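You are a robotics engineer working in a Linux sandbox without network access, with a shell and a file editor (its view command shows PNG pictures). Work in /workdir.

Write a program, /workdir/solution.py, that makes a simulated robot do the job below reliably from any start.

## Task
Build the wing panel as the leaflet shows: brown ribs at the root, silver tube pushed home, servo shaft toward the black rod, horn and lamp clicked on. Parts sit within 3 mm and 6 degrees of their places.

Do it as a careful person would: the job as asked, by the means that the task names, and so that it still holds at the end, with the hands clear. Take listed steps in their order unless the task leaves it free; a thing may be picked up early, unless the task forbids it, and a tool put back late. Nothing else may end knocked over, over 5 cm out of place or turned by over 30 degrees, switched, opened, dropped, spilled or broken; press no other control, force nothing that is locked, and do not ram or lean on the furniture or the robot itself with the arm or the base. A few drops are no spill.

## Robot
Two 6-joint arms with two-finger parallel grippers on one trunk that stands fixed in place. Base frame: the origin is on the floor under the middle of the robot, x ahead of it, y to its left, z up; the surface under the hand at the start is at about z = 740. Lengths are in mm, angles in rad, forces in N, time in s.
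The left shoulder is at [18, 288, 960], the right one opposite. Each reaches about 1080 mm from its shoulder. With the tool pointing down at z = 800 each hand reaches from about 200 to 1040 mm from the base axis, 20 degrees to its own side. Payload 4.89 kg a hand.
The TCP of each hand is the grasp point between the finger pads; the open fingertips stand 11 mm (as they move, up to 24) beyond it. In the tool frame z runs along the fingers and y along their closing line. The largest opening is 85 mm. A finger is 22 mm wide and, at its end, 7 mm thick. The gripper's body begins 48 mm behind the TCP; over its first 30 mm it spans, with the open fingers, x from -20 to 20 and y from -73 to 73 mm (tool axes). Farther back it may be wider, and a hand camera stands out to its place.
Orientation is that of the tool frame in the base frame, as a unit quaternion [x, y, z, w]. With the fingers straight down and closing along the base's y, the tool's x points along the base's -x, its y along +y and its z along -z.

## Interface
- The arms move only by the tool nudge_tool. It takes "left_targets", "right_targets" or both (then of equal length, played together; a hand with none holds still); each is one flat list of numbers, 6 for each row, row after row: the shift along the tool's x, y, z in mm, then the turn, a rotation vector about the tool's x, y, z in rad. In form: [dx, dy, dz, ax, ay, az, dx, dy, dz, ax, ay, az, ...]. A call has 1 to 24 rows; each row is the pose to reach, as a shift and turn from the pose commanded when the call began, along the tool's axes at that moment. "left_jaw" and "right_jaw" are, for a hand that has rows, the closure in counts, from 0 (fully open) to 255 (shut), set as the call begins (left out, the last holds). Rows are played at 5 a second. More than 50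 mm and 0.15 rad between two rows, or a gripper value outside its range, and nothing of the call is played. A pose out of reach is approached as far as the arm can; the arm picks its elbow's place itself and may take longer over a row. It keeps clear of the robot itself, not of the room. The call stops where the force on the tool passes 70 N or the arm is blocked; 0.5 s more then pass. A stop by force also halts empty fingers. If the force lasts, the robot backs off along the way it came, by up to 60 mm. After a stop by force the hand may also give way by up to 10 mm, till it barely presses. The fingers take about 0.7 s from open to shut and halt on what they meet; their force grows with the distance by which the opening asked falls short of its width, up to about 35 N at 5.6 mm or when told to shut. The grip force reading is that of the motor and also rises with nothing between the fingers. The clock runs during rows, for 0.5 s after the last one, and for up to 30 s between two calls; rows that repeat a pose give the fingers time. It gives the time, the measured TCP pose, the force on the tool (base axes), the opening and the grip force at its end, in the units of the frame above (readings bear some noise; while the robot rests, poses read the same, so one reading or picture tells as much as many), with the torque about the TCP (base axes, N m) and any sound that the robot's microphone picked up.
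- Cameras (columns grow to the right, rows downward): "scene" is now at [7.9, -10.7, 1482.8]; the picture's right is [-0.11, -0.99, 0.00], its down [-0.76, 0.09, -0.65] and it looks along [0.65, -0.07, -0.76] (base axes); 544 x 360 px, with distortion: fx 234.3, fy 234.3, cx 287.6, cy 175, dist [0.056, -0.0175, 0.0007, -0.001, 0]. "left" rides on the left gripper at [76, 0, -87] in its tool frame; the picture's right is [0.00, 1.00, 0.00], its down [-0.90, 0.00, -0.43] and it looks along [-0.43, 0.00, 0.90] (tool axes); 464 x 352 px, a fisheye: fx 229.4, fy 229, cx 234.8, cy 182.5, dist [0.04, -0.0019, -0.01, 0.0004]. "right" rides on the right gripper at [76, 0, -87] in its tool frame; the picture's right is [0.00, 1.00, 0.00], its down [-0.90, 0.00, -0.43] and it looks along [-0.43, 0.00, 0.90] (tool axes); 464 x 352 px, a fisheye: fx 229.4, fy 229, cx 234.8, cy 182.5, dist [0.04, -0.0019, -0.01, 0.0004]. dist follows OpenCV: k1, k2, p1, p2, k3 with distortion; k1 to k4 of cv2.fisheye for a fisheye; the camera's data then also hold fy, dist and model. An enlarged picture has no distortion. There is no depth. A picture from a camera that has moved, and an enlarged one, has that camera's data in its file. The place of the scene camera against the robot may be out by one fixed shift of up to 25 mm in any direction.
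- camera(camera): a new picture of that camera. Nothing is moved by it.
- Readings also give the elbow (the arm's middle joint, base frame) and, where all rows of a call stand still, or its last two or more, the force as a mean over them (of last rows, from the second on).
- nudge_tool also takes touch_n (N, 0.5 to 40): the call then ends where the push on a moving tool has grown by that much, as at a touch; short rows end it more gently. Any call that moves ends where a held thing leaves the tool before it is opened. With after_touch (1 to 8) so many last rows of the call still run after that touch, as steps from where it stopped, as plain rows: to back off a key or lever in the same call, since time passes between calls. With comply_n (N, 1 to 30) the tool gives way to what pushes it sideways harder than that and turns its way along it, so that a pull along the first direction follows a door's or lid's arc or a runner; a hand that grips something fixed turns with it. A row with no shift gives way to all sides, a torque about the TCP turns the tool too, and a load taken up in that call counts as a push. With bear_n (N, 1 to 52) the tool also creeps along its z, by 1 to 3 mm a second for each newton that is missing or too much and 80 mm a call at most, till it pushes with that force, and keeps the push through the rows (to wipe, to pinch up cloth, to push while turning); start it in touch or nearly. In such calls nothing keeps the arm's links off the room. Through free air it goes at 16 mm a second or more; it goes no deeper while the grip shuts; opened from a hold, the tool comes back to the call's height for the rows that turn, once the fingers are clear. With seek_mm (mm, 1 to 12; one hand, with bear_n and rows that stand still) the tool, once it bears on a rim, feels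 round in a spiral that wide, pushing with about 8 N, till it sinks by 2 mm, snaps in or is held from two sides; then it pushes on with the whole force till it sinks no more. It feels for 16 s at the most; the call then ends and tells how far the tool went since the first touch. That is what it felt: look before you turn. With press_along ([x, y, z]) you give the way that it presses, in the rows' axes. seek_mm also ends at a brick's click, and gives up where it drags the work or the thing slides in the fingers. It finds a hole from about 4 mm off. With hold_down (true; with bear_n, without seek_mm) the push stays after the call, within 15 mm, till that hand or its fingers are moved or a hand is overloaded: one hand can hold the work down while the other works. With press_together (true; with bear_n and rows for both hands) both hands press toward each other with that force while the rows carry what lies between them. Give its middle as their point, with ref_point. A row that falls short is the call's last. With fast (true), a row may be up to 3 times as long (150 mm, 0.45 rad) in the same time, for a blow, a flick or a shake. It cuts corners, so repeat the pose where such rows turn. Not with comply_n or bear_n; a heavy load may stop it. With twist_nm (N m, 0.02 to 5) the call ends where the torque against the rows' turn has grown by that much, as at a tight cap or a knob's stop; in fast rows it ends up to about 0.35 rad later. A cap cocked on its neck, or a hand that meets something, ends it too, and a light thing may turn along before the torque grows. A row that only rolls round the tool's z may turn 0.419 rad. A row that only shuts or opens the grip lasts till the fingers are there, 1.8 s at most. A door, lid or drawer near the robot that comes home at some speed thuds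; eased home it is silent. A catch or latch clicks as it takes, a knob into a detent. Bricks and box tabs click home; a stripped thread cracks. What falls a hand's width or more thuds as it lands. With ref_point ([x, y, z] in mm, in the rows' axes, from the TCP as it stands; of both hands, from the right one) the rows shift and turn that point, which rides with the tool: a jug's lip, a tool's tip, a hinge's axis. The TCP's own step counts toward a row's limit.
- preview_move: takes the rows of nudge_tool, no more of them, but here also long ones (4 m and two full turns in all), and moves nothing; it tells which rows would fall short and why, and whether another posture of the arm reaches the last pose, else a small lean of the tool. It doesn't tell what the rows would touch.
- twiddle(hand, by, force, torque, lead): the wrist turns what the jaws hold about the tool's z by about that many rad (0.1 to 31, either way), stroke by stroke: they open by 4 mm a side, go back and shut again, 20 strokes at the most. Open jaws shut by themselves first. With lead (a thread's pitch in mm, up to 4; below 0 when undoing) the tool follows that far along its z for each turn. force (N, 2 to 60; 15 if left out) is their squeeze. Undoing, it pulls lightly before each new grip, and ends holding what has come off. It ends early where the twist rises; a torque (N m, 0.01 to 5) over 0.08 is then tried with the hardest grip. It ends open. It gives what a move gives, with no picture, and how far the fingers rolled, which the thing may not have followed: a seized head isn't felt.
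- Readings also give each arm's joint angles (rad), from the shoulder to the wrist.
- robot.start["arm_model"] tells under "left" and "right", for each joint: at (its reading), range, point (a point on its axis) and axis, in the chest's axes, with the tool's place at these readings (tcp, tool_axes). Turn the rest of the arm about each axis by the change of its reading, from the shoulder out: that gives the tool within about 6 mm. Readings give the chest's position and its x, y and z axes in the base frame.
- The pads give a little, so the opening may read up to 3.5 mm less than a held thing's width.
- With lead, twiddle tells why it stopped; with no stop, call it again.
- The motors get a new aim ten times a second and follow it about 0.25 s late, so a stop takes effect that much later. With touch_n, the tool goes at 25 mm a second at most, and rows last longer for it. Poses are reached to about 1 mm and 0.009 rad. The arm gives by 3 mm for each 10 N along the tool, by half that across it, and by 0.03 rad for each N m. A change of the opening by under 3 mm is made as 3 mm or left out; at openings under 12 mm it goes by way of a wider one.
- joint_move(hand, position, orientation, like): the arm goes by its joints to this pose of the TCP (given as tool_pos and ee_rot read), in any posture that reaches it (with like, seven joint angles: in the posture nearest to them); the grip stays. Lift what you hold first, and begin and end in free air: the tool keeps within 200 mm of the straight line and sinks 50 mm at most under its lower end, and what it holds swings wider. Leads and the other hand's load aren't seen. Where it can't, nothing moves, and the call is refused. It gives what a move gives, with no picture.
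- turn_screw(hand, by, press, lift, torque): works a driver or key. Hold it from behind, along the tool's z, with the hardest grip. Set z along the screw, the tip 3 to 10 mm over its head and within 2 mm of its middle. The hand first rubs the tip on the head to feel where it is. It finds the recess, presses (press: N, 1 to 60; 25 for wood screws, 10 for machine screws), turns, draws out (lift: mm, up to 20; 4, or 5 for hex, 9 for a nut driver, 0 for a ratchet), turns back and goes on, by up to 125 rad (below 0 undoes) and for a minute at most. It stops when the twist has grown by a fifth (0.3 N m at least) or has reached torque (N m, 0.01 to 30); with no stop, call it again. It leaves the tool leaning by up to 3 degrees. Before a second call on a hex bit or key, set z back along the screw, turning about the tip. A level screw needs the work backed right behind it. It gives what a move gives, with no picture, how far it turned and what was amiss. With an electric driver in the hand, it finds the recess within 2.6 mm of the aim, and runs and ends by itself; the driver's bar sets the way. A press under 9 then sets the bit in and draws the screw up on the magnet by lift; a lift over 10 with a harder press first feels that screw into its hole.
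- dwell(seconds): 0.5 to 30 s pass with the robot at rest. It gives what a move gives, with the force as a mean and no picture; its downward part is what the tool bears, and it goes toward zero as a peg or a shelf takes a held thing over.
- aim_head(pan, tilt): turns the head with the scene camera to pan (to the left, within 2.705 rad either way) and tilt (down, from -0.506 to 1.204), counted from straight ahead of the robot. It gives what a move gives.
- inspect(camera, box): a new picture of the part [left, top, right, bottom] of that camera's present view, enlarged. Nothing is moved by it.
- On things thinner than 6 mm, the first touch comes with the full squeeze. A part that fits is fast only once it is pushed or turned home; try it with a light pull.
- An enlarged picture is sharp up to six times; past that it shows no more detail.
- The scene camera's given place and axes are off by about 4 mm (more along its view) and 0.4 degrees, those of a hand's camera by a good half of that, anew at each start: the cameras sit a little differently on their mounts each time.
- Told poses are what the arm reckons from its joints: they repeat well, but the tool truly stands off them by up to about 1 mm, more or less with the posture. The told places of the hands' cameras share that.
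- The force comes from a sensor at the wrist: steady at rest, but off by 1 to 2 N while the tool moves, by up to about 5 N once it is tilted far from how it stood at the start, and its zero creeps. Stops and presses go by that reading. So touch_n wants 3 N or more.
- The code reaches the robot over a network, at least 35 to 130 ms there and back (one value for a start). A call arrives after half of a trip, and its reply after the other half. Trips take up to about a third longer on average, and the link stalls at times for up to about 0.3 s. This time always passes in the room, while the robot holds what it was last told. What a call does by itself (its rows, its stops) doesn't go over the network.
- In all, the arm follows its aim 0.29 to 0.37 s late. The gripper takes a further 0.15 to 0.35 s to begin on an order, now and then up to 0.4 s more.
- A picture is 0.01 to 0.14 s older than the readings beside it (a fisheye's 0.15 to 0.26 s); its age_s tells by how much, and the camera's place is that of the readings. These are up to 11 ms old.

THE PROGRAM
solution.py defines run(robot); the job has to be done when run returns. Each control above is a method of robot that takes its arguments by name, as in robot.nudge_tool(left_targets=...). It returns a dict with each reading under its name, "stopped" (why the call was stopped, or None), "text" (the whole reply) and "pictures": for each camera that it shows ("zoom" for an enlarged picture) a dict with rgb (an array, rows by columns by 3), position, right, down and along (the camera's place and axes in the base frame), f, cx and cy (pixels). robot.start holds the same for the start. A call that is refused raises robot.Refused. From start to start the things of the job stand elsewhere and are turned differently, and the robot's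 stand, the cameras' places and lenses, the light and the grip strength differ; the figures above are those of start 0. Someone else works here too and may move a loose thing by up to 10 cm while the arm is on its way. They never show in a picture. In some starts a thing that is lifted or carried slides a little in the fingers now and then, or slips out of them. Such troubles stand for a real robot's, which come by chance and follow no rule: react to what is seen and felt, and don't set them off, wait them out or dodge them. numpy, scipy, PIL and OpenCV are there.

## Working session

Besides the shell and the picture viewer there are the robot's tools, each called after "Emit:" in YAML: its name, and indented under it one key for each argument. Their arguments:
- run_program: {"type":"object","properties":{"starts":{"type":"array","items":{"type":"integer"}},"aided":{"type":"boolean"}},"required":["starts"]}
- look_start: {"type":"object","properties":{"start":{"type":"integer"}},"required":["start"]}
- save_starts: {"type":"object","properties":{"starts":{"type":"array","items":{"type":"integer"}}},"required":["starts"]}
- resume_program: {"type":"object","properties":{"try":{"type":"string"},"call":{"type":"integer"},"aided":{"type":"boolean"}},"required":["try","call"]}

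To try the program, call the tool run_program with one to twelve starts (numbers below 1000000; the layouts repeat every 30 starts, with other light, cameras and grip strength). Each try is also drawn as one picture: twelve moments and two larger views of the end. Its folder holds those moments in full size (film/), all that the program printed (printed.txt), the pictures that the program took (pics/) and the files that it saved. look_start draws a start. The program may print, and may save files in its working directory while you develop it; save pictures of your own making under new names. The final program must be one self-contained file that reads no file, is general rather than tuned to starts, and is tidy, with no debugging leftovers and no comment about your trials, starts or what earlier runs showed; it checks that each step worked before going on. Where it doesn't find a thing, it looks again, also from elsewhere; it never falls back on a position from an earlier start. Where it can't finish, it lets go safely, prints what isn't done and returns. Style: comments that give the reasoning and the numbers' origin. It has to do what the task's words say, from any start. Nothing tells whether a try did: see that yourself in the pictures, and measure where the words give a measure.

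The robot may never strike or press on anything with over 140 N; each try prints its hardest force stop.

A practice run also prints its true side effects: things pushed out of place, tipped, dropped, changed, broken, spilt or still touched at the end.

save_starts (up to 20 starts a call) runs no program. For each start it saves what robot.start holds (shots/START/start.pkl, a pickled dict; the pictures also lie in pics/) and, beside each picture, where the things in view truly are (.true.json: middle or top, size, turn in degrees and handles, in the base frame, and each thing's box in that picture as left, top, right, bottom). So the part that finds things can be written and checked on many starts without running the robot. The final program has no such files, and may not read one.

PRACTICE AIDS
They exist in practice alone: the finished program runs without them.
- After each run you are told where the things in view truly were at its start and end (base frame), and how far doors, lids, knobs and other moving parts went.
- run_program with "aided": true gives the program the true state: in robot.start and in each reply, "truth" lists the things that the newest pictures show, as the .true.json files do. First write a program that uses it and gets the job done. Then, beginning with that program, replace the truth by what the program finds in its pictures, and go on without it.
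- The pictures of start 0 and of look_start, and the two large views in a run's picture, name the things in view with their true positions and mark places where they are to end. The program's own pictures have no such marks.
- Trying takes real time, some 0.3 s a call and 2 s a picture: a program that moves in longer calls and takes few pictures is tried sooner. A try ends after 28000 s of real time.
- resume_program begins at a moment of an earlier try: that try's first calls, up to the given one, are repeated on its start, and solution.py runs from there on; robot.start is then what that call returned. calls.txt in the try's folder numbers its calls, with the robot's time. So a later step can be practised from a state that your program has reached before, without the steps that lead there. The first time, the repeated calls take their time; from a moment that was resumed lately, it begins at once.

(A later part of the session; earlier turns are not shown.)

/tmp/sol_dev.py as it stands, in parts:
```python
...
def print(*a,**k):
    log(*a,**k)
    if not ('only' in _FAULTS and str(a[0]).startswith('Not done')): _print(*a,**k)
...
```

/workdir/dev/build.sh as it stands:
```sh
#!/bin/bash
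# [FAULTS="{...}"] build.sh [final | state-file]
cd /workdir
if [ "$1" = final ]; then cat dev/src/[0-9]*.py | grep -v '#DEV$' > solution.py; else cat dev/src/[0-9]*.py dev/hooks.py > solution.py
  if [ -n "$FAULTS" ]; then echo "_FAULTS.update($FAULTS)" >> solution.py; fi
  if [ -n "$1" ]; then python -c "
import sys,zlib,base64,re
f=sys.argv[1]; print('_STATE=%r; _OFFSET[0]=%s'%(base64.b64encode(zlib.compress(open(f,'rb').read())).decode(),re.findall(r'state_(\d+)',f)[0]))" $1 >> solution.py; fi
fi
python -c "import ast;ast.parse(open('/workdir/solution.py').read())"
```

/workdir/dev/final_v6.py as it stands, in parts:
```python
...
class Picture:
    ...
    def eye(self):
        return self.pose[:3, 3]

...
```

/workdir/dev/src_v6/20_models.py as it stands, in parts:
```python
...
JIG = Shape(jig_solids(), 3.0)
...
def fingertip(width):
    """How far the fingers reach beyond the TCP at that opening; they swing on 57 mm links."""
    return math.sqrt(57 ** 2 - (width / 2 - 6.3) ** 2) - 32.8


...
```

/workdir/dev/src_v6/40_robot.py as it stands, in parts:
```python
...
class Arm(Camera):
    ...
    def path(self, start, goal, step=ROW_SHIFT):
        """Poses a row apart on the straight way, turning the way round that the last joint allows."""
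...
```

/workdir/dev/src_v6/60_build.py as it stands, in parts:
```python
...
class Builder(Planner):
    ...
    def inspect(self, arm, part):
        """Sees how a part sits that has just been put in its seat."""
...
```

View /tmp/m.png

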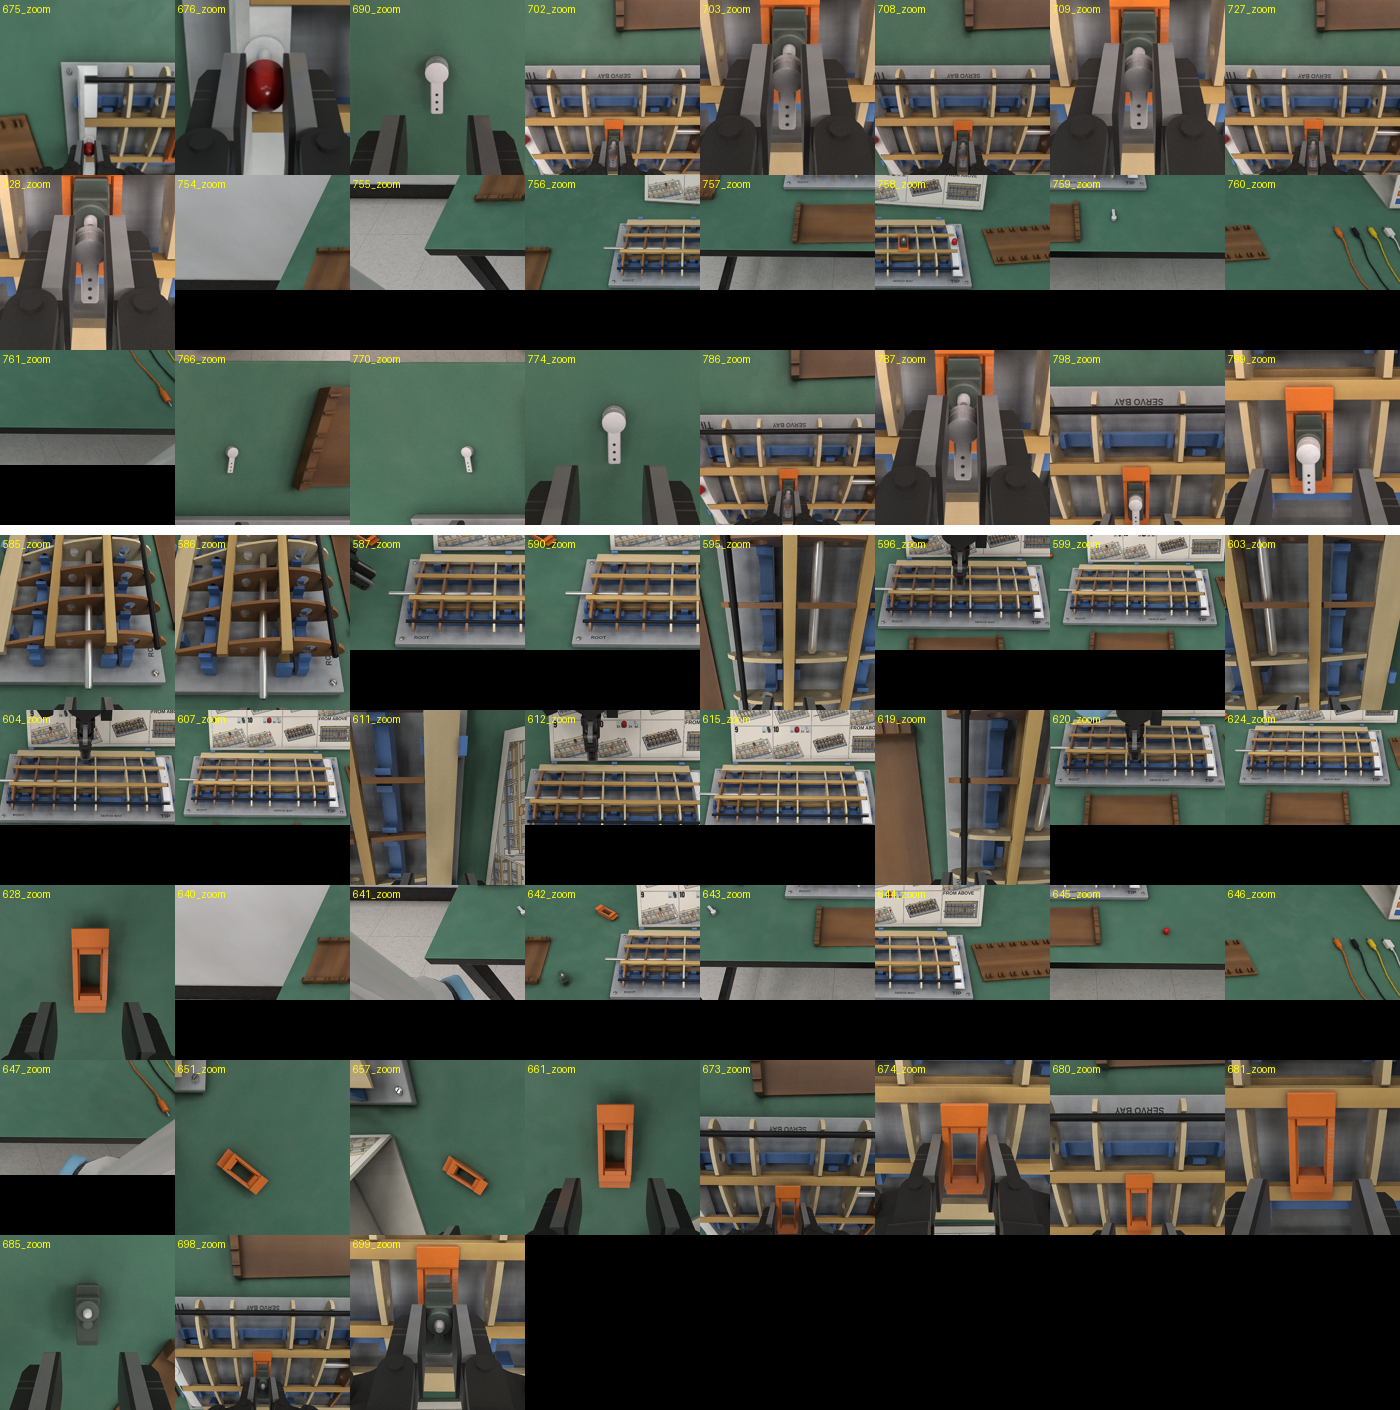

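```bash
cd /workdir && cat > dev/picmap.py <<'E'
import sys,glob,os
r=sys.argv[1]; a,b=int(sys.argv[2]),int(sys.argv[3])
ps=sorted(int(os.path.basename(p).split('_')[0]) for p in glob.glob(r+'/pics/*_zoom.png'))
it=iter(ps); out=[]
for l in open(r+'/calls.txt'):
    n,t,_,name=l.split()[:4]
    p=next(it) if name=='inspect' else None
    out.append((int(n),t,name,p))
i0=next(i for i,o in enumerate(out) if o[3]==a); i1=next(i for i,o in enumerate(out) if o[3]==b)
print(' | '.join(f"{n} {t} {name[:5]}{'' if p is None else ' '+str(p)}" for n,t,name,p in out[i0:i1+1]))
E
python dev/picmap.py runs/049_start21 628 640; python dev/picmap.py runs/049_start22 690 754;  python dev/picmap.py runs/049_start24 588 597; python dev/picmap.py runs/049_start24 614 623; python dev/picmap.py runs/049_start24 661 669; grep -n "def set_fingers" -A14 dev/src/40_robot.py; grep -n "def feel" -A32 dev/src/40_robot.py
```

```text
579 821.3 inspe 628 | 580 822.5 joint | 581 823.6 nudge | 582 824.8 nudge | 583 827.0 nudge | 584 828.7 nudge | 585 829.7 nudge | 586 831.3 nudge | 587 832.3 nudge | 588 833.5 nudge | 589 834.8 nudge | 590 839.7 nudge | 591 839.8 inspe 640
640 852.0 inspe 690 | 641 853.3 joint | 642 854.4 nudge | 643 855.4 nudge | 644 857.5 nudge | 645 858.9 nudge | 646 859.8 nudge | 647 860.9 nudge | 648 862.0 nudge | 649 862.8 joint | 650 865.7 nudge | 651 866.8 nudge | 652 866.8 inspe 702 | 653 866.9 inspe 703 | 654 868.2 nudge | 655 870.1 nudge | 656 871.2 nudge | 657 872.2 nudge | 658 872.3 inspe 708 | 659 872.4 inspe 709 | 660 873.7 nudge | 661 875.1 nudge | 662 876.2 nudge | 663 877.5 nudge | 664 878.5 nudge | 665 879.8 nudge | 666 880.9 nudge | 667 882.2 nudge | 668 883.2 nudge | 669 884.5 nudge | 670 885.6 nudge | 671 886.9 nudge | 672 888.0 nudge | 673 889.5 nudge | 674 890.6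 nudge | 675 891.6 nudge | 676 891.7 inspe 727 | 677 891.8 inspe 728 | 678 893.0 nudge | 679 894.9 nudge | 680 895.9 nudge | 681 897.4 nudge | 682 898.5 nudge | 683 900.0 nudge | 684 901.0 nudge | 685 902.4 nudge | 686 903.5 nudge | 687 904.8 nudge | 688 905.9 nudge | 689 907.2 nudge | 690 908.2 nudge | 691 909.6 nudge | 692 910.6 nudge | 693 912.0 nudge | 694 912.9 joint | 695 914.7 nudge | 696 916.0 nudge | 697 918.8 nudge | 698 920.3 nudge | 699 921.1 nudge | 700 922.4 nudge | 701 923.7 nudge | 702 928.1 nudge | 703 928.2 inspe 754
540 770.0 inspe 588 | 541 771.5 joint | 542 772.7 nudge | 543 773.8 nudge | 544 777.3 nudge | 545 778.5 nudge | 546 779.9 nudge | 547 784.0 nudge | 548 784.1 inspe 597
565 808.4 inspe 614 | 566 809.8 joint | 567 811.0 nudge | 568 812.2 nudge | 569 815.2 nudge | 570 816.4 nudge | 571 817.7 nudge | 572 822.1 nudge | 573 822.2 inspe 623
610 885.0 inspe 661 | 611 886.5 joint | 612 888.3 nudge | 613 889.5 nudge | 614 893.4 nudge | 615 894.6 nudge | 616 895.9 nudge | 617 900.1 nudge | 618 900.2 inspe 669
279:    def set_fingers(self, opening):
280-        """The fingers begin late, so a second call waits for them."""
281-        self.play([self.tool], opening)
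282-        self.play([self.tool])
283-
284-    def look(self, points):
285-        picture = self.shoot(points, self.told @ self.camera_in_tool, 1.0)
286-        picture.blockers.append(self.body)
287-        return picture
262:    def feel(self, goal, force, step):
263-        """Goes to the goal by steps of that length, unless it meets that force first; tells whether it did.
264-
265-        The force reads up to 2 N off on the move, so a touch takes 3 to 5 N. A stop acts 0.3 s late, which is
266-        one and a half steps: the finer the work, the shorter they are."""
267-        return self.follow(self.path(inv(self.jig) @ self.aim, goal, step), touch_n=force)
268-
269-    def back_off(self, distance):
270-        self.move(self.pulled_in(self.tool @ frame(z=-distance)))
271-
272-    def park(self):
273-        """Goes up clear of the work and then to the place for waiting."""
274-        goal = inv(self.jig) @ self.parking
275-        if norm((self.tool - goal)[:3, 3]) > 30:
276-            self.move(self.pulled_in(raised(self.tool, max(0, 130 - self.tool[2, 3]))))
277-            self.move(goal)
278-
279-    def set_fingers(self, opening):
280-        """The fingers begin late, so a second call waits for them."""
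281-        self.play([self.tool], opening)
282-        self.play([self.tool])
283-
284-    def look(self, points):
285-        picture = self.shoot(points, self.told @ self.camera_in_tool, 1.0)
286-        picture.blockers.append(self.body)
287-        return picture
```

```bash
cd /workdir && sed -n '/def press_home\|def click\|def snap/,/^    def /p' dev/src/60_build.py | head -50; grep -n "    def " dev/src/60_build.py; sed -n '/def deliver/,/def at_home/p' dev/src/60_build.py
```

```text
    def click(self, arm, beyond):
        """Presses toward a pose beyond the seat, harder each time, until the part is heard to snap on.

        Push fits take up to 30 N; the least that will do spares the parts below."""
        self.link.heard = ''
        for force in (12, 18, 24, 30):
            arm.feel(beyond, force, 1.5)
            log('   press', force, arm.tool[:3, 3] - beyond[:3, 3] - 16 * UP, arm.reading('wrist_force'), self.link.heard)  #DEV
            if 'snap' in self.link.heard or 'click' in self.link.heard:
                return True
        return False

    def inspect(self, arm, part):
22:    def target(self):
55:    def __init__(self, robot):
59:    def sight(self, part, target, arms, loyalty):
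89:    def find(self, part, target):
104:    def stood_up(hold):
112:    def grasp(self, part, hold):
141:    def release(hold):
148:    def clear_out(self, arm):
160:    def shove(self, part):
182:    def hand_over(self, giver, hold):
207:    def set_down(self, hold):
214:    def set_down_here(self, arm):
217:    def lay_down(self, arm, target=None):
227:    def pictures_of(self, arm, part, target, near):
241:    def measure(self, arm, seat):
276:    def put(self, seat, hold):
282:        def tool_at(distance, shift=(0, 0)):
285:        def short():
288:        def line_up(hover):
302:        def goes_home(aim, rubs):
333:    def click(self, arm, beyond):
345:    def inspect(self, arm, part):
365:    def at_home(part, seat, tolerance=3):
370:    def pick_up(self, part, target, arm):
385:    def make_room(self, part, target):
395:    def deliver(self, arm, seat):
414:    def free_hands(self):
420:    def fit(self, seat):
452:    def look_again(self, seat):
464:    def review(self, seat):
477:    def true_up(self, seat):
495:    def prepare(self):
504:    def build(self):
513:    def finish(self):
    def deliver(self, arm, seat):
        """Takes the held part to its seat, or else one step nearer to that."""
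        part = arm.held
        take = Hold(arm, arm.grip, arm.load)
        hold = self.seating(part, take, seat.target)
        if hold is None and part.shape.radius > 50:
            if meeting := self.handover(part, take, self.seatings(part, seat.target)):
                self.hand_over(arm, meeting)
                arm = meeting.arm
                hold = self.seating(part, replace(meeting, grip=arm.grip), seat.target)
        if hold is None:
            self.lay_down(arm, seat.target)
            return
        self.put(seat, hold)
        if not seat.clicks:
            self.inspect(arm, part)
        if self.at_home(part, seat):
            seat.part = part

    def free_hands(self):
        for arm in self.arms:
            self.clear_out(arm)
            if arm.held:
                self.lay_down(arm)

    def fit(self, seat):
        """Gets a part into the seat, with as many new beginnings as slips and moved parts call for."""
        loose = [thing for thing in self.things if thing.kind is seat.kind and not thing.placed]
        loose.sort(key=lambda thing: FREE if thing.pose is None else norm((thing.pose - seat.target)[:3, 3]))
        for attempt in range(16):
            try:
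                if attempt:
                    self.free_hands()
                for thing in self.things:
                    # A neighbour that slipped as it was set aside may be in the way again.
                    if thing.pose is None and thing.trace is not None and thing not in loose:
                        self.find(thing, None)
                part = min(loose, key=lambda thing: thing.snags)
                arm = self.find(part, seat.target)
                if self.at_home(part, seat) and not seat.clicks:
                    seat.part = part
                elif arm := self.pick_up(part, seat.target, arm):
                    self.deliver(arm, seat)
                else:
                    # A part that is hemmed in may come free as the others of its kind are used.
                    part.snags, part.unsure = part.snags + 1, True
                    if all(thing.snags for thing in loose):
                        self.make_room(part, seat.target)
            except (Trouble, ValueError) as trouble:
                # A ValueError comes from a fit that its pictures have left with nothing to work on.
                if not isinstance(trouble, Trouble): import traceback; traceback.print_exc()  #DEV
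                print(f'{seat.name}: {trouble}')
            if seat.part:
                seat.part.placed = True
                return
        raise Trouble(f'the {seat.name} could not be fitted')

    def look_again(self, seat):
        """Sees how a fitted part sits by now; gives the hold from whose standoff it was seen."""
        part = seat.part
        self.free_hands()
        hold = next(self.holds(part, seat.target, part.kind.fitting_grips, self.arms), None)
        if hold is None:
            raise Trouble('no hand gets near it')
        self.travel(hold.arm, hold.backed(50), hold.opening)
        part.pose = seat.target
        self.inspect(hold.arm, part)
        return hold

    def review(self, seat):
        """Fits a part anew unless it is still well within its place."""
        log('== review', seat.name, 'call', self.link.robot.n)  #DEV
        try:
            self.look_again(seat)
            if self.at_home(seat.part, seat, 2.4):
                return
        except Trouble as trouble:
            print(f'{seat.name}: {trouble}')
        print(f'{seat.name}: it may have moved')
        seat.part.placed, seat.part = False, None
        self.fit(seat)

    def true_up(self, seat):
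        """Slides the servo mount back where pressing on the horn has shifted it."""
        part = seat.part
        for _ in range(4):
            try:
                hold = self.look_again(seat)
                if part.pose is None:
                    raise Trouble('it is not seen in its place')
                if norm((part.pose - seat.target)[:3, 3]) < 1.6:
                    return
                hold.pose = part.pose
                self.grasp(part, hold)
                hold.arm.feel(seat.target @ hold.arm.grip.tool, 8, 1)
                self.release(hold)
            except Trouble as trouble:
                print(f'{seat.name}: {trouble}')
        seat.part = None

    def prepare(self):
        self.find_jig()
        for arm in self.arms:
            if not any(self.calibrate(arm, -170 + offset * arm.side) for offset in (100, 0, -100)):
                raise Trouble(f'the {arm.name} hand does not see the jig')
        self.survey()
        for thing in self.things:  #DEV
            log(thing.kind.name if thing.kind else '-', None if thing.pose is None else (untwist(thing.pose) * DEG)[[0, 1, 5]].round(), end='; ')  #DEV

    def build(self):
        for seat in self.seats:
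            if seat.part: continue  #DEV
            log('==', seat.name, 'call', self.link.robot.n, 't', self.link.reply['clock']); snapshot(self)  #DEV
            self.fit(seat)
            for earlier in seat.disturbs:
                self.review(earlier)
        self.true_up(next(seat for seat in self.seats if seat.kind is SERVO_MOUNT))

    def finish(self):
        """Leaves the hands empty and clear of the work, and tells what is not done."""
        with suppress(Trouble):
            self.free_hands()
        for arm in self.arms:
            with suppress(Trouble):
                if arm.held:
                    self.set_down_here(arm)
                arm.park()
        missing = [seat.name for seat in self.seats if seat.part is None]
        print(f'Not done: {", ".join(missing)}.' if missing else 'The wing panel is built.')


def run(robot):
    builder = Builder(robot)
    try:
        builder.prepare()
        builder.build()
    except Trouble as trouble:
        print(trouble)
    finally:
        builder.finish()
```

```bash
cd /workdir && cat > solution.py <<'E'
from PIL import Image
def run(robot):
    print(robot.start['text'][:1500])
    r=robot.dwell(seconds=1)
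    print({k:v for k,v in r.items() if k.startswith('left') and 'joint' not in k})
    robot.camera(camera='left'); 
    s=robot.camera(camera='scene')
    robot.inspect(camera='scene',box=[200,60,380,180])
E
sed -n '/def put/,/def click/p' dev/src/60_build.py | grep -v "#DEV"
```

```text
    def put(self, seat, hold):
        """Lowers the held part into its seat, or slides the tube in, and lets go."""
        arm, part, way = hold.arm, hold.arm.held, np.array(seat.way, float)
        likeness, is_tube = inv(seat.target) @ hold.pose, seat.kind is SILVER_TUBE
        sideways = np.array([[1.0, 0, 0], np.cross(way, (1, 0, 0))])

        def tool_at(distance, shift=(0, 0)):
            return shifted(seat.target @ likeness @ arm.grip.tool, way * distance + shift @ sideways)

        def short():
            return (arm.tool - tool_at(0))[:3, 3] @ way

        def line_up(hover):
            """Measures and corrects until that changes little; gives the shift that is still called for."""
            for gap in (hover, 7, 7, 7):
                before = tool_at(seat.entry + gap)
                arm.move(before)
                self.measure(arm, seat)
                change = untwist(inv(before) @ tool_at(seat.entry + gap))
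                if gap == 7 and norm(change[:3]) + part.shape.radius * norm(change[3:]) < 2.5:
                    break
            arm.move(tool_at(seat.entry + 3))
            # The arm shifts by whole mm, and turns by steps of 0.01 rad, which tells at the far end of the tube.
            lead = (-TUBE.high[0], 0, 4) if is_tube else part.shape.middle
            return np.round(sideways @ (carry(seat.target @ likeness, lead) - carry(arm.load, lead)))

        def goes_home(aim, rubs):
            """Where it jams, the part is rubbed sideways under a light push.

            A rib is easily pushed over, so the tube creeps, and is drawn back before each new aim."""
            for rub in rubs:
                if any(rub):
                    arm.move(tool_at(short() + (3 if is_tube else -1), aim + rub))
                arm.feel(tool_at(-seat.beyond, aim + rub), *((4, 0.7) if is_tube else (5, 1.5)))
                if short() < seat.slack:
                    return not seat.clicks or self.click(arm, tool_at(-16, rub))
            # That near home the part is in its guides, and may just have slid down the fingers, which hardly shows
            # in a picture. Whether it sits right is seen once they are off it.
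            return len(rubs) > 1 and short() < min(7, seat.entry - 2) and not seat.clicks

        # A long part that has pivoted in the fingers hangs much lower at one end.
        hover = 22 if part.shape.slender else 7
        self.travel(arm, tool_at(seat.entry + hover + 6), room=hover + 1)
        for rubs in (RUBS[:1], RUBS, RUBS):
            if goes_home(line_up(hover), rubs):
                if seat.butts:
                    arm.feel(frame(y=5) @ arm.tool, 4, 0.5)
                self.release(hold)
                part.pose = seat.target
                return
            arm.move(shifted(arm.tool, way * (seat.entry + hover - short())))
            if not self.seating(part, Hold(arm, arm.grip, arm.load), seat.target):
                raise Trouble('as it sits in the fingers, they would be in the way')
        raise Trouble(f'the {seat.name} does not go home')

    def click(self, arm, beyond):
```

Emit:
resume_program:
  try: "049_start24"
  call: 544

```text
start 24: the program ran to its end; ended at 779 s after 4 calls; force stops 0; side effects: none; picture: runs/051_start24/film.png
truly, at the start (base frame, mm): spruce spar middle [487.0, 99.0, 757.0], turned -91.0 degrees; spruce spar middle [521.0, 98.0, 757.0], turned -91.0 degrees; spruce spar middle [555.0, 97.0, 757.0], turned -91.0 degrees; plywood rib middle [759.0, -321.0, 759.0], turned -96.0 degrees; plywood rib middle [768.0, -231.0, 759.0], turned -96.0 degrees; plywood rib middle [753.0, -380.0, 759.0], turned -96.0 degrees; balsa rib middle [772.0, -201.0, 759.0], turned -96.0 degrees; balsa rib middle [762.0, -291.0, 759.0], turned -96.0 degrees; balsa rib middle [756.0, -351.0, 759.0], turned -96.0 degrees; balsa rib middle [765.0, -261.0, 759.0], turned -96.0 degrees; white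 wing tip middle [568.0, -249.0, 757.0], turned -138.0 degrees; carbon rod middle [673.0, 472.0, 757.0], turned 3.0 degrees; aluminium joiner tube middle [674.0, 436.0, 758.0], turned 3.0 degrees; trailing edge strip middle [671.0, 515.0, 756.0], turned 3.0 degrees; servo mount middle [841.0, 91.0, 747.0], turned 174.0 degrees; aileron servo middle [575.0, 357.0, 757.0], turned -123.0 degrees
truly, at the end (base frame, mm): spruce spar middle [728.0, 100.0, 787.0], turned -90.0 degrees; spruce spar middle [668.0, 100.0, 795.0], turned -90.0 degrees; spruce spar middle [668.0, 102.0, 773.0], turned -90.0 degrees; plywood rib middle [692.0, 220.0, 784.0], turned -90.0 degrees; plywood rib middle [693.0, 265.0, 784.0], turned -90.0 degrees; plywood rib middle [692.0, 175.0, 784.0], turned -90.0 degrees; balsa rib middle [693.0, 130.0, 784.0], turned -90.0 degrees; balsa rib middle [693.0, 15.0, 784.0], turned -90.0 degrees; balsa rib middle [693.0, -25.0, 784.0], turned -90.0 degrees; balsa rib middle [693.0, 85.0, 784.0], turned -90.0 degrees; white wing tip middle [693.0, -72.0, 787.0], turned -90.0 degrees; carbon rod middle [622.0, 102.0, 788.0], turned -90.0 degrees; aluminium joiner tube middle [689.0, 224.0, 783.0], turned -90.0 degrees; trailing edge strip middle [791.0, 108.0, 772.0], turned -90.0 degrees; servo mount middle [841.0, 91.0, 747.0], turned 174.0 degrees; red tip lamp middle [633.0, -150.0, 748.0], turned 124.0 degrees
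clock: 777.3
left_tool_pos: [839.5, 81.6, 768.6]
left_ee_rot: [0.746, 0.666, -0.002, -0.002]
left_wrist_force: [0.1, -0.2, 1.3]
left_moment: [0.0, 0.05, 0.02]
left_width: 32.8
left_gripper_force: 0.1
left_joint angles: [0.251, 1.089, 0.0, 0.864, 1.948, 1.569, -1.431]
left_elbow: [423.0, 320.0, 1156.9]
right_tool_pos: [479.2, -618.9, 1080.5]
right_ee_rot: [0.15, 0.989, 0.001, -0.001]
right_wrist_force: [0.2, 1.1, -0.3]
right_moment: [-0.11, 0.02, 0.01]
right_width: 31.9
right_gripper_force: 0.0
right_joint angles: [-0.737, -0.099, 0.0, 1.824, 1.721, 1.571, -0.436]
right_elbow: [33.0, -385.9, 1383.3]
left joints allow a turn about the tool's z of: [1.571, -4.363]
chest position: [0.1, -0.0, 959.9]
chest axes: [[1.0, 0.0, 0.0], [0.0, 1.0, 0.0], [0.0, 0.0, 1.0]]
head pan, tilt: [0.182, 0.852]
stopped in row 13 (left hand): the force on the tool changed by as much as was asked; the commanded pose now lies on the row's line, as far along as the tool got
{'left_tool_pos': [839.6, 81.6, 768.7], 'left_ee_rot': [0.746, 0.666, -0.001, -0.001], 'left_wrist_force': [0.0, -0.3, 1.0], 'left_mean force': [0.04, -0.1, 0.82], 'left_moment': [0.02, 0.01, 0.02], 'left_width': 32.8, 'left_gripper_force': 0.1, 'left_elbow': [423.0, 320.0, 1156.9]}
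```

Emit:
resume_program:
  try: "049_start21"
  call: 585

```text
start 21: the program ran to its end; ended at 832 s after 4 calls; force stops 0; side effects: none; picture: runs/052_start21/film.png
truly, at the start (base frame, mm): spruce spar middle [441.0, 15.0, 757.0], turned -89.0 degrees; spruce spar middle [475.0, 16.0, 757.0], turned -89.0 degrees; spruce spar middle [509.0, 17.0, 757.0], turned -89.0 degrees; plywood rib middle [681.0, -369.0, 759.0], turned -84.0 degrees; plywood rib middle [671.0, -280.0, 759.0], turned -84.0 degrees; plywood rib middle [688.0, -429.0, 759.0], turned -84.0 degrees; balsa rib middle [668.0, -250.0, 759.0], turned -84.0 degrees; balsa rib middle [678.0, -340.0, 759.0], turned -84.0 degrees; balsa rib middle [685.0, -399.0, 759.0], turned -84.0 degrees; balsa rib middle [675.0, -310.0, 759.0], turned -84.0 degrees; white wing tip middle [501.0, -384.0, 757.0], turned -137.0 degrees; carbon rod middle [669.0, 431.0, 757.0], turned 2.0 degrees; aluminium joiner tube middle [670.0, 395.0, 758.0], turned 2.0 degrees; trailing edge strip middle [668.0, 474.0, 756.0], turned 2.0 degrees; servo mount middle [834.0, 304.0, 747.0], turned 143.0 degrees; aileron servo middle [605.0, 318.0, 757.0], turned 32.0 degrees
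truly, at the end (base frame, mm): spruce spar middle [678.0, 2.0, 787.0], turned -90.0 degrees; spruce spar middle [618.0, 2.0, 795.0], turned -90.0 degrees; spruce spar middle [618.0, 2.0, 773.0], turned -90.0 degrees; plywood rib middle [643.0, 121.0, 784.0], turned -90.0 degrees; plywood rib middle [643.0, 166.0, 784.0], turned -90.0 degrees; plywood rib middle [643.0, 76.0, 784.0], turned -90.0 degrees; balsa rib middle [643.0, 30.0, 784.0], turned -90.0 degrees; balsa rib middle [643.0, -85.0, 784.0], turned -90.0 degrees; balsa rib middle [643.0, -125.0, 784.0], turned -90.0 degrees; balsa rib middle [643.0, -15.0, 784.0], turned -90.0 degrees; white wing tip middle [643.0, -172.0, 787.0], turned -90.0 degrees; carbon rod middle [572.0, 3.0, 788.0], turned -90.0 degrees; aluminium joiner tube middle [640.0, 126.0, 783.0], turned 90.0 degrees; trailing edge strip middle [741.0, 8.0, 772.0], turned -90.0 degrees; servo mount middle [849.0, 252.0, 747.0], turned 145.0 degrees; aileron servo middle [605.0, 318.0, 757.0], turned 32.0 degrees
clock: 829.7
left_tool_pos: [833.3, 304.2, 765.4]
left_ee_rot: [0.895, 0.446, 0.0, 0.0]
left_wrist_force: [-0.2, -0.6, 0.8]
left_mean force: [-0.33, -0.45, 0.71]
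left_moment: [0.11, -0.02, 0.01]
left_width: 0.0
left_gripper_force: 24.6
left_joint angles: [-0.023, 0.922, 0.0, 1.213, 2.135, 1.571, -2.239]
left_elbow: [399.0, 421.0, 1217.0]
right_tool_pos: [478.7, -618.2, 1081.9]
right_ee_rot: [0.15, 0.989, -0.002, 0.0]
right_wrist_force: [-0.2, 0.4, -0.3]
right_mean force: [-0.46, 0.21, -0.33]
right_moment: [-0.02, -0.03, -0.01]
right_width: 32.0
right_gripper_force: 0.1
right_joint angles: [-0.733, -0.105, 0.0, 1.826, 1.723, 1.574, -0.433]
right_elbow: [31.9, -385.2, 1383.0]
left joints allow a turn about the tool's z of: [0.698, -5.236]
chest position: [0.2, -0.1, 960.1]
chest axes: [[1.0, 0.0, 0.0], [0.0, 1.0, 0.0], [0.0, 0.0, 1.0]]
head pan, tilt: [0.007, 0.888]
{'left_tool_pos': [833.3, 304.2, 765.4], 'left_ee_rot': [0.895, 0.446, 0.0, 0.0], 'left_wrist_force': [-0.5, -0.2, 0.7], 'left_mean force': [-0.3, -0.46, 0.74], 'left_moment': [0.05, -0.06, 0.0], 'left_width': 0.0, 'left_gripper_force': 25.0, 'left_elbow': [399.0, 421.0, 1217.0]}
```

```bash
cd /workdir && ls runs/051_start24/pics | tail -8; python -c "
from PIL import Image
import glob
ps=sorted(glob.glob('runs/051_start24/pics/*.png'))[-3:]
ims=[Image.open(p).convert('RGB') for p in ps]
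ims=[i.resize((int(i.width*420/i.height),420)) for i in ims]
M=Image.new('RGB',(sum(i.width for i in ims),420));x=0
for i in ims: M.paste(i,(x,0));x+=i.width
M.save('/tmp/m.png');print(ps)"; grep -n "LEAFLET" dev/src/*.py; sed -n '/^def gripper/,/^[A-Zd]/p' dev/src/20_models.py
```

```text
597_left.json
597_left.png
598_scene.json
598_scene.png
599_zoom.json
599_zoom.png
['runs/051_start24/pics/597_left.png', 'runs/051_start24/pics/598_scene.png', 'runs/051_start24/pics/599_zoom.png']
dev/src/20_models.py:112:LEAFLET = Shape([prism_y(((0, 2), (150, 262), (200, 0), (3, 0)), (-212, 212))], 6.0)
dev/src/20_models.py:113:LEAFLET_FOOT = Shape([box((0, 50), (-212, 212), (0, 2))], 6.0)
dev/src/50_job.py:201:        for foot in sightings(picture, LEAFLET_FOOT, 'paper', ((140, 420), (-500, 200)), most=1, swing=0.6):
dev/src/50_job.py:202:            self.add(LEAFLET, Matcher([picture], LEAFLET, 'paper').search(foot, (25, 25, 0, 0, 0, 0.05)))
def gripper(width, whole=True):
    """The gripper at that opening, in the tool's frame: body, palm and fingers; whole, with camera and wrist."""
    half, tip = width / 2, fingertip(width)
    solids = [box((-38, 38), (-42, 42), (-150, -70)), box((-20, 20), (-30, 30), (-70, -48))]
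    solids += [box((38, 98), (-24, 24), (-125, -72)), lathe(((60, -150), (60, -300)), sides=8)] * whole
    for side in (1, -1):
        link = ((half + 7.5, tip - 6), (half + 16.5, tip - 16), (half + 20, tip - 40), (half + 7.5, tip - 40))
        knuckle = ((half + 2, tip - 38), (half + 24, tip - 38), (max(half + 31, 58), -62), (max(half + 31, 58), -78),
                   (8, -78))
        solids += [box((-PAD, PAD), (half * side, (half + 7.5) * side), (tip - 38, tip)),
                   prism_x(np.array(link) * (side, 1), (-8, 8)), prism_x(np.array(knuckle) * (side, 1), (-20, 20))]
    return Shape(solids, 4.0)


@lru_cache(None)
def bite(width):
```

View /tmp/m.png

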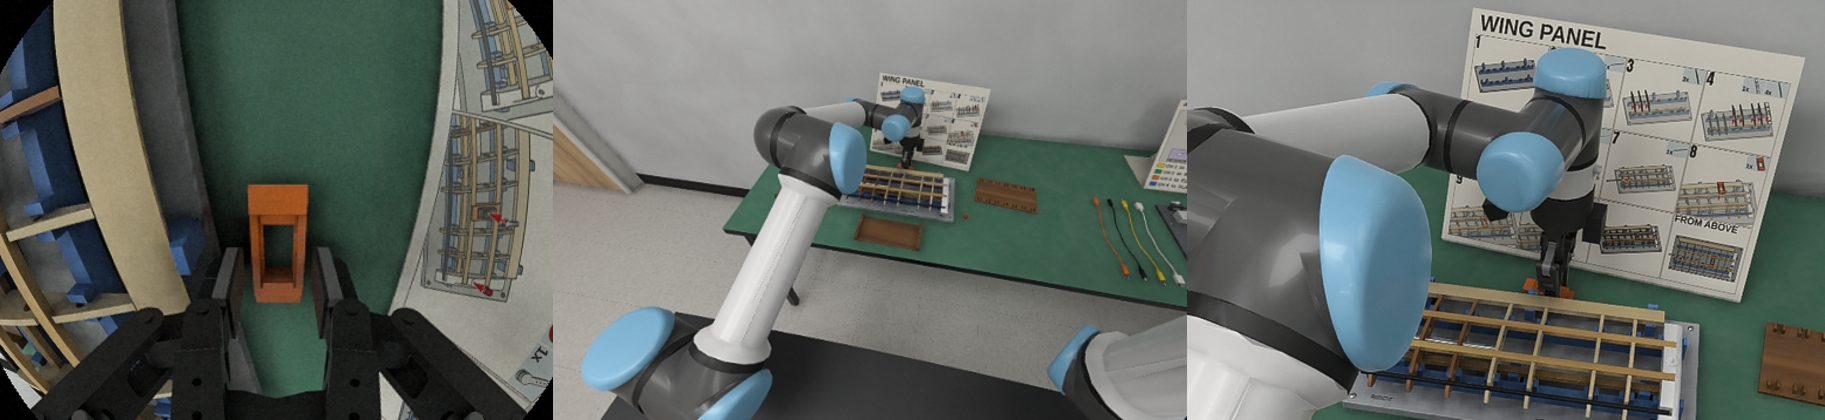

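```bash
cd /workdir && sed -n 60,135p dev/src/20_models.py; sed -n '/    def holds/,/^    def /p' dev/src/55_plan.py; sed -n '/    def room/,/^    def /p' dev/src/50_job.py dev/src/55_plan.py; sed -n '/    def failures/,/^    def /p' dev/src/*.py
```

```text
def tip_solids():
    whole = np.array(foil_slice(0, 170))
    outer = np.vstack([prism_y(whole, (-3.2,)), prism_y(whole * (1, 0.86), (-11,))])
    return foil_solids((-3.2, 11)) + [outer, lathe(((7.3, 22), (7.3, 28.1)), -0.8, 2),
                                      lathe(((1.9, 28.1), (1.9, 32.5), (1.1, 34.2)), -0.8, 2, 12)]


def mount_solids():
    def wall(inner, outer, side):
        """In section, with the chamfer that leads the servo in."""
        return np.array([(inner, 0), (outer, 0), (outer, 12.4), (inner + 1.7, 12.4), (inner, 10.3)]) * (side, 1)

    solids = [box((-33, -21.1), (-11.6, 11.6), (12.4, 14.7)), box((24.4, 33), (-11.6, 11.6), (4.7, 7.1))]
    for side in (1, -1):
        solids += [box((19.4 * side, 24.4 * side), (-11.6, 11.6), (0, 12.4)),
                   prism_x(wall(7.2, 11.6, side), (-19.4, 19.4)), prism_y(wall(14.4, 19.4, side), (-7.2, 7.2))]
    return solids


SHAFT = -7.15   # x of the shaft on the servo
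JIG = Shape(jig_solids(), 3.0)
COMBS = Shape(JIG.solids[1:], 3.0)   # the jig's blue parts
SPAR = Shape([box((-175, 175), (-5, 5), (0, 6))])
RIB = Shape(foil_solids((-2, 2)), 1.3)
TIP = Shape(tip_solids())
WEDGE = twist([0, 0, 2.07, -0.086, 0, 0])   # the middle plane of the trailing edge when that lies on a face
STRIP = Shape([carry(WEDGE, prism_x(((-12.5, -3.15), (12.5, -1), (12.5, 1), (-12.5, 3.15)), (-168, 168)))])
ROD = Shape([dowel(((3, -175), (3, 175)), 3)], 3.0)
# The tube's flanks mirror what lies under it, so only its upper part stands out.
GLEAM = Shape([dowel(((1.8, -92.5), (3, -89.2), (3, 89.2), (1.8, 92.5)), 5)])
TUBE = Shape([dowel(((2.5, -92.5), (4, -89.2), (4, 89.2), (2.5, 92.5)), 4)], look=GLEAM)
MOUNT = Shape(mount_solids(), 1.5)
SERVO = Shape([box((-14, 14), (-6.65, 6.65), (0, 25.6)), box((-19.4, 19.4), (-6.65, 6.65), (18.6, 20.3)),
               lathe(((6.44, 25.6), (6.44, 29.6)), SHAFT), lathe(((2.6, 25.6), (2.6, 28.9)), 1.3, 0, 16),
               lathe(((2.44, 29.6), (2.44, 33.2), (1.7, 34.4)), SHAFT, 0, 16)], 1.0, (SHAFT, 0, 33))
HORN = Shape([lathe(((5.5, 0), (5.5, 9))), box((4, 22), (-3, 3), (6.9, 8.9))], 1.0)
LAMP = Shape([lathe(((6.5, 0), (6.5, 10), (5.3, 12.5), (3.2, 15), (1, 16)))], 1.0)

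# What the parts come in, and the leaflet, which leans back by 30 degrees from its foot at x = 0.
RACK_BASE = box((-57, 66), (-105, 105), (0, 5))
RACK_SLOTS = [frame(0, y, 5) for y in range(90, -91, -30)]
RACK = Shape([RACK_BASE] + [carry(slot, box((x - 6, x + 6), (2.8 * side, 6.7 * side), (0, 6)))
                            for slot, x, side in product(RACK_SLOTS, (-45, 55), (1, -1))], 3.0)
FULL_RACK = Shape([RACK_BASE] + [carry(slot, solid) for slot in RACK_SLOTS for solid in RIB.solids], 3.0)
SPAR_TRAY = Shape([box((-104, 104), (-50, 50), (0, 4))]
                  + [box((x - 4, x + 4), (-50, 50), (4, 18)) for x in (-100, 100)], 4.0)
LONG_TRAY = Shape([box((-74, 74), (-52, 60), (0, 4))]
                  + [box((x - 5, x + 5), (-52, 60), (4, 18)) for x in (-69, 69)], 4.0)
TRAY_HEIGHT = 14.0
HOLDERS = (RACK, SPAR_TRAY, LONG_TRAY)
LEAFLET = Shape([prism_y(((0, 2), (150, 262), (200, 0), (3, 0)), (-212, 212))], 6.0)
LEAFLET_FOOT = Shape([box((0, 50), (-212, 212), (0, 2))], 6.0)


# ------------------------------------------------------------------------------------------------- grips

DOWN = np.diag([-1.0, 1.0, -1.0, 1.0])      # the tool with its fingers down, closing along y, its camera toward -x
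PAD = 11.0                                  # half the width of a finger
ACROSS, LENGTHWISE, EDGEWISE = np.eye(4), frame(yaw=math.pi / 2), turn(x=math.pi / 2)   # closing along y, x, z


def fingertip(width):
    """How far the fingers reach beyond the TCP at that opening; they swing on 57 mm links."""
    return math.sqrt(57 ** 2 - (width / 2 - 6.3) ** 2) - 32.8


# The joints at the forearm's end fit into a ball of 70 mm radius.
FOREARM_END = Shape([lathe(((30, -70), (70, -30), (70, 30), (30, 70)), sides=8)], 10.0)


@lru_cache(None)
def gripper(width, whole=True):
    """The gripper at that opening, in the tool's frame: body, palm and fingers; whole, with camera and wrist."""
    half, tip = width / 2, fingertip(width)
    def holds(self, part, pose, choices, arms, margin=0.4):
        """The ways in which one of the arms can come in, with that margin, and hold the part at that pose; the best
        first."""
        queue = []
        for likeness, grip in product(part.kind.likenesses, choices):
            tool = pose @ likeness @ grip.tool
            lean = slant(tool @ DOWN)
            # After three failures at one place, the part had better be moved before the next try.
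            if (lean < STEEPEST and gripper(round(grip.width)).bottom(tool) > margin
                    and self.failures(tool[:3, 3], 12) < 3):
                for rank, arm in enumerate(arms):
                    if arm.reaches(tool) and arm.reaches(raised(tool, 45)):
                        cost = grip.cost + 4 * lean + arm.strain(tool) + 0.5 * rank + 2 * self.failures(tool[:3, 3], 4)
                        queue.append((cost, len(queue), False, Hold(arm, grip, pose @ likeness, cost)))
        # The room round the fingers is slow to work out, so it is done only as a hold comes to the top.
        heapq.heapify(queue)
        while queue:
            cost, number, checked, hold = heapq.heappop(queue)
            if checked:
                yield hold
                continue
            for rank, hold.play in enumerate(PLAYS):
                room = self.finger_room(part, hold)
                if room > margin:
                    hold.cost = cost + 3 - room + 1.5 * rank
                    heapq.heappush(queue, (hold.cost, number, True, hold))
                    break

    def finger_room(self, part, hold):
    def room(self, shape, pose, *but, enough=12.0):
        """The least room between a posed shape and the table or anything on it."""
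        return clearance(shape, pose, self.others(*but), min(enough, shape.bottom(pose)))

    def find_jig(self):
    def failures(self, point, radius):
        return sum(norm(point - failed) < radius for failed in self.failed_grips)

    def travel(self, arm, goal, opening=None, room=10.0):
```

```bash
cd /workdir && sed -n '/^def jig_solids/,/^def /p' dev/src/20_models.py; sed -n '/    def finger_room/,/^    def /p' dev/src/55_plan.py; grep -n "PLAYS\b" dev/src/*.py | head -3; cat > /tmp/t.py <<'E'
import sys; sys.path.insert(0,'dev')
import importlib.util, numpy as np
sp=importlib.util.spec_from_file_location('s','dev/final_v6.py'); s=importlib.util.module_from_spec(sp); sys.modules['s']=s; sp.loader.exec_module(s)
from scipy.spatial.transform import Rotation as R
T=np.eye(4); T[:3,:3]=R.from_quat([0.746,0.666,-0.002,-0.002]).as_matrix(); T[:3,3]=np.array([839.5,81.6,768.6])-(668,265,740)
print('tip',s.fingertip(32.8), 'tip z',T[2,3]-s.fingertip(32.8))
h=16.4
for side in (1,-1):
  print([ (T@np.array([x,side*(h+7.5),s.fingertip(32.8),1]))[:3].round(1) for x in (-11,11)])
print(s.JIG.low,s.JIG.high)
for sol in s.JIG.solids:
    a=np.array(sol if not hasattr(sol,'corners') else sol.corners)
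    if a[:,0].max()>135: print(a.min(0),a.max(0))
E
python /tmp/t.py
```

```text
def jig_solids():
    def post(middle, inner, outer, foot, top):
        side = math.copysign(1, inner)
        return [(middle + inner, foot), (middle + outer, foot), (middle + outer, top),
                (middle + inner + 1.4 * side, top), (middle + inner, top - 2.6)]

    solids = [box((-66, 144), (-372, 35), (0, 11.1)), prism_x(post(0, 12, 18, 11.1, 37.3), (-8, 8))]
    for xs in ((-26, -14), (74, 86)):
        solids.append(box(xs, (-354.3, 16), (11.1, BED)))
        for side in (1, -1):
            solids += [prism_x(post(y, 2.3 * side, 8.4 * side, BED, 39.4), xs) for y in SLOTS]
            solids.append(prism_x(post(TIP_SLOT, 11.35 * side, 17.3 * side, BED, 39.4), xs))
    for y in SADDLES:
        ys = (y - 6, y + 6)
        solids += [box((-12, 12), ys, (11.1, BED)), box((108, 142), ys, (11.1, BED)),
                   prism_y(post(0, 135.3, 142, BED, 36.3), ys)]
        solids += [prism_y(post(0, 5.25 * side, 12 * side, BED, 36), ys) for side in (1, -1)]
    return solids


# The aerofoil of ribs and tip as (distance from the nose, height), and its notches as (from, to, floor).
FOIL_TOP = ((0, 9.2), (1.8, 13), (5, 16.6), (9.4, 19.4), (18.5, 22.9), (25, 25), (40, 27.3), (53.5, 28),
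            (66.5, 28), (80, 27), (95, 25), (113.4, 21.3), (126.5, 18.7), (170, 6.4))
FOIL_BOTTOM = ((0, 9.2), (1.8, 5.7), (6, 3.2), (14, 1.2), (25, 0.3), (40, 0), (170, 0))
NOTCHES = ((10.7, 17.3, 15.2), (54.7, 65.3, 22), (114.7, 125.3, 14.3))
CHAMFER = 1.2


def foil_slice(start, end, floor=None, roof=None):
    def finger_room(self, part, hold):
        """The least room, up to 3 mm, round the gripper as it comes in and closes."""
        fingers = gripper(round(hold.opening))
        room = min(gripper(round(hold.grip.width)).bottom(hold.tool),
                   self.room(FOREARM_END, frame(*hold.arm.posture(hold.tool).forearm), enough=3))
        room = clearance(bite(round(hold.opening)), hold.tool, self.loose(part), room)
        for tool in map(hold.backed, (0, 12, 30, 55)):
            if room > -1:
                room = part.shape.gap(fingers, inv(hold.pose) @ tool, room)
            if room > -1:
                room = self.room(fingers, tool, part, enough=room)
        return room

    def standoff(self, hold, least):
dev/src/55_plan.py:7:PLAYS = (10, 6, 3.5)    # mm by which the fingers open wider than a part: as a rule, and where it is cramped
dev/src/55_plan.py:17:    play: float = PLAYS[0]
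dev/src/55_plan.py:56:            for rank, hold.play in enumerate(PLAYS):
tip 23.298039181418815 tip z 5.3019608185812075
[array([ 193.9, -197. ,    5.2]), array([ 196.4, -175.2,    5.2])]
[array([ 146.4, -191.6,    5.4]), array([ 148.9, -169.8,    5.4])]
[ -66. -372.    0.] [144.   35.   39.4]
[ -66. -372.    0.] [144.   35.   11.1]
[108.  -28.   11.1] [142. -16.  30.]
[135.3 -28.   30. ] [142.  -16.   36.3]
[ 108.  -164.    11.1] [ 142. -152.   30.]
[ 135.3 -164.    30. ] [ 142.  -152.    36.3]
[ 108.  -316.    11.1] [ 142. -304.   30.]
[ 135.3 -316.    30. ] [ 142.  -304.    36.3]
```

```bash
cd /workdir && dev/build.sh final && cmp solution.py dev/final_v6.py && cmp solution.py runs/049_start20/solution.py && echo same
```

```text
same
```

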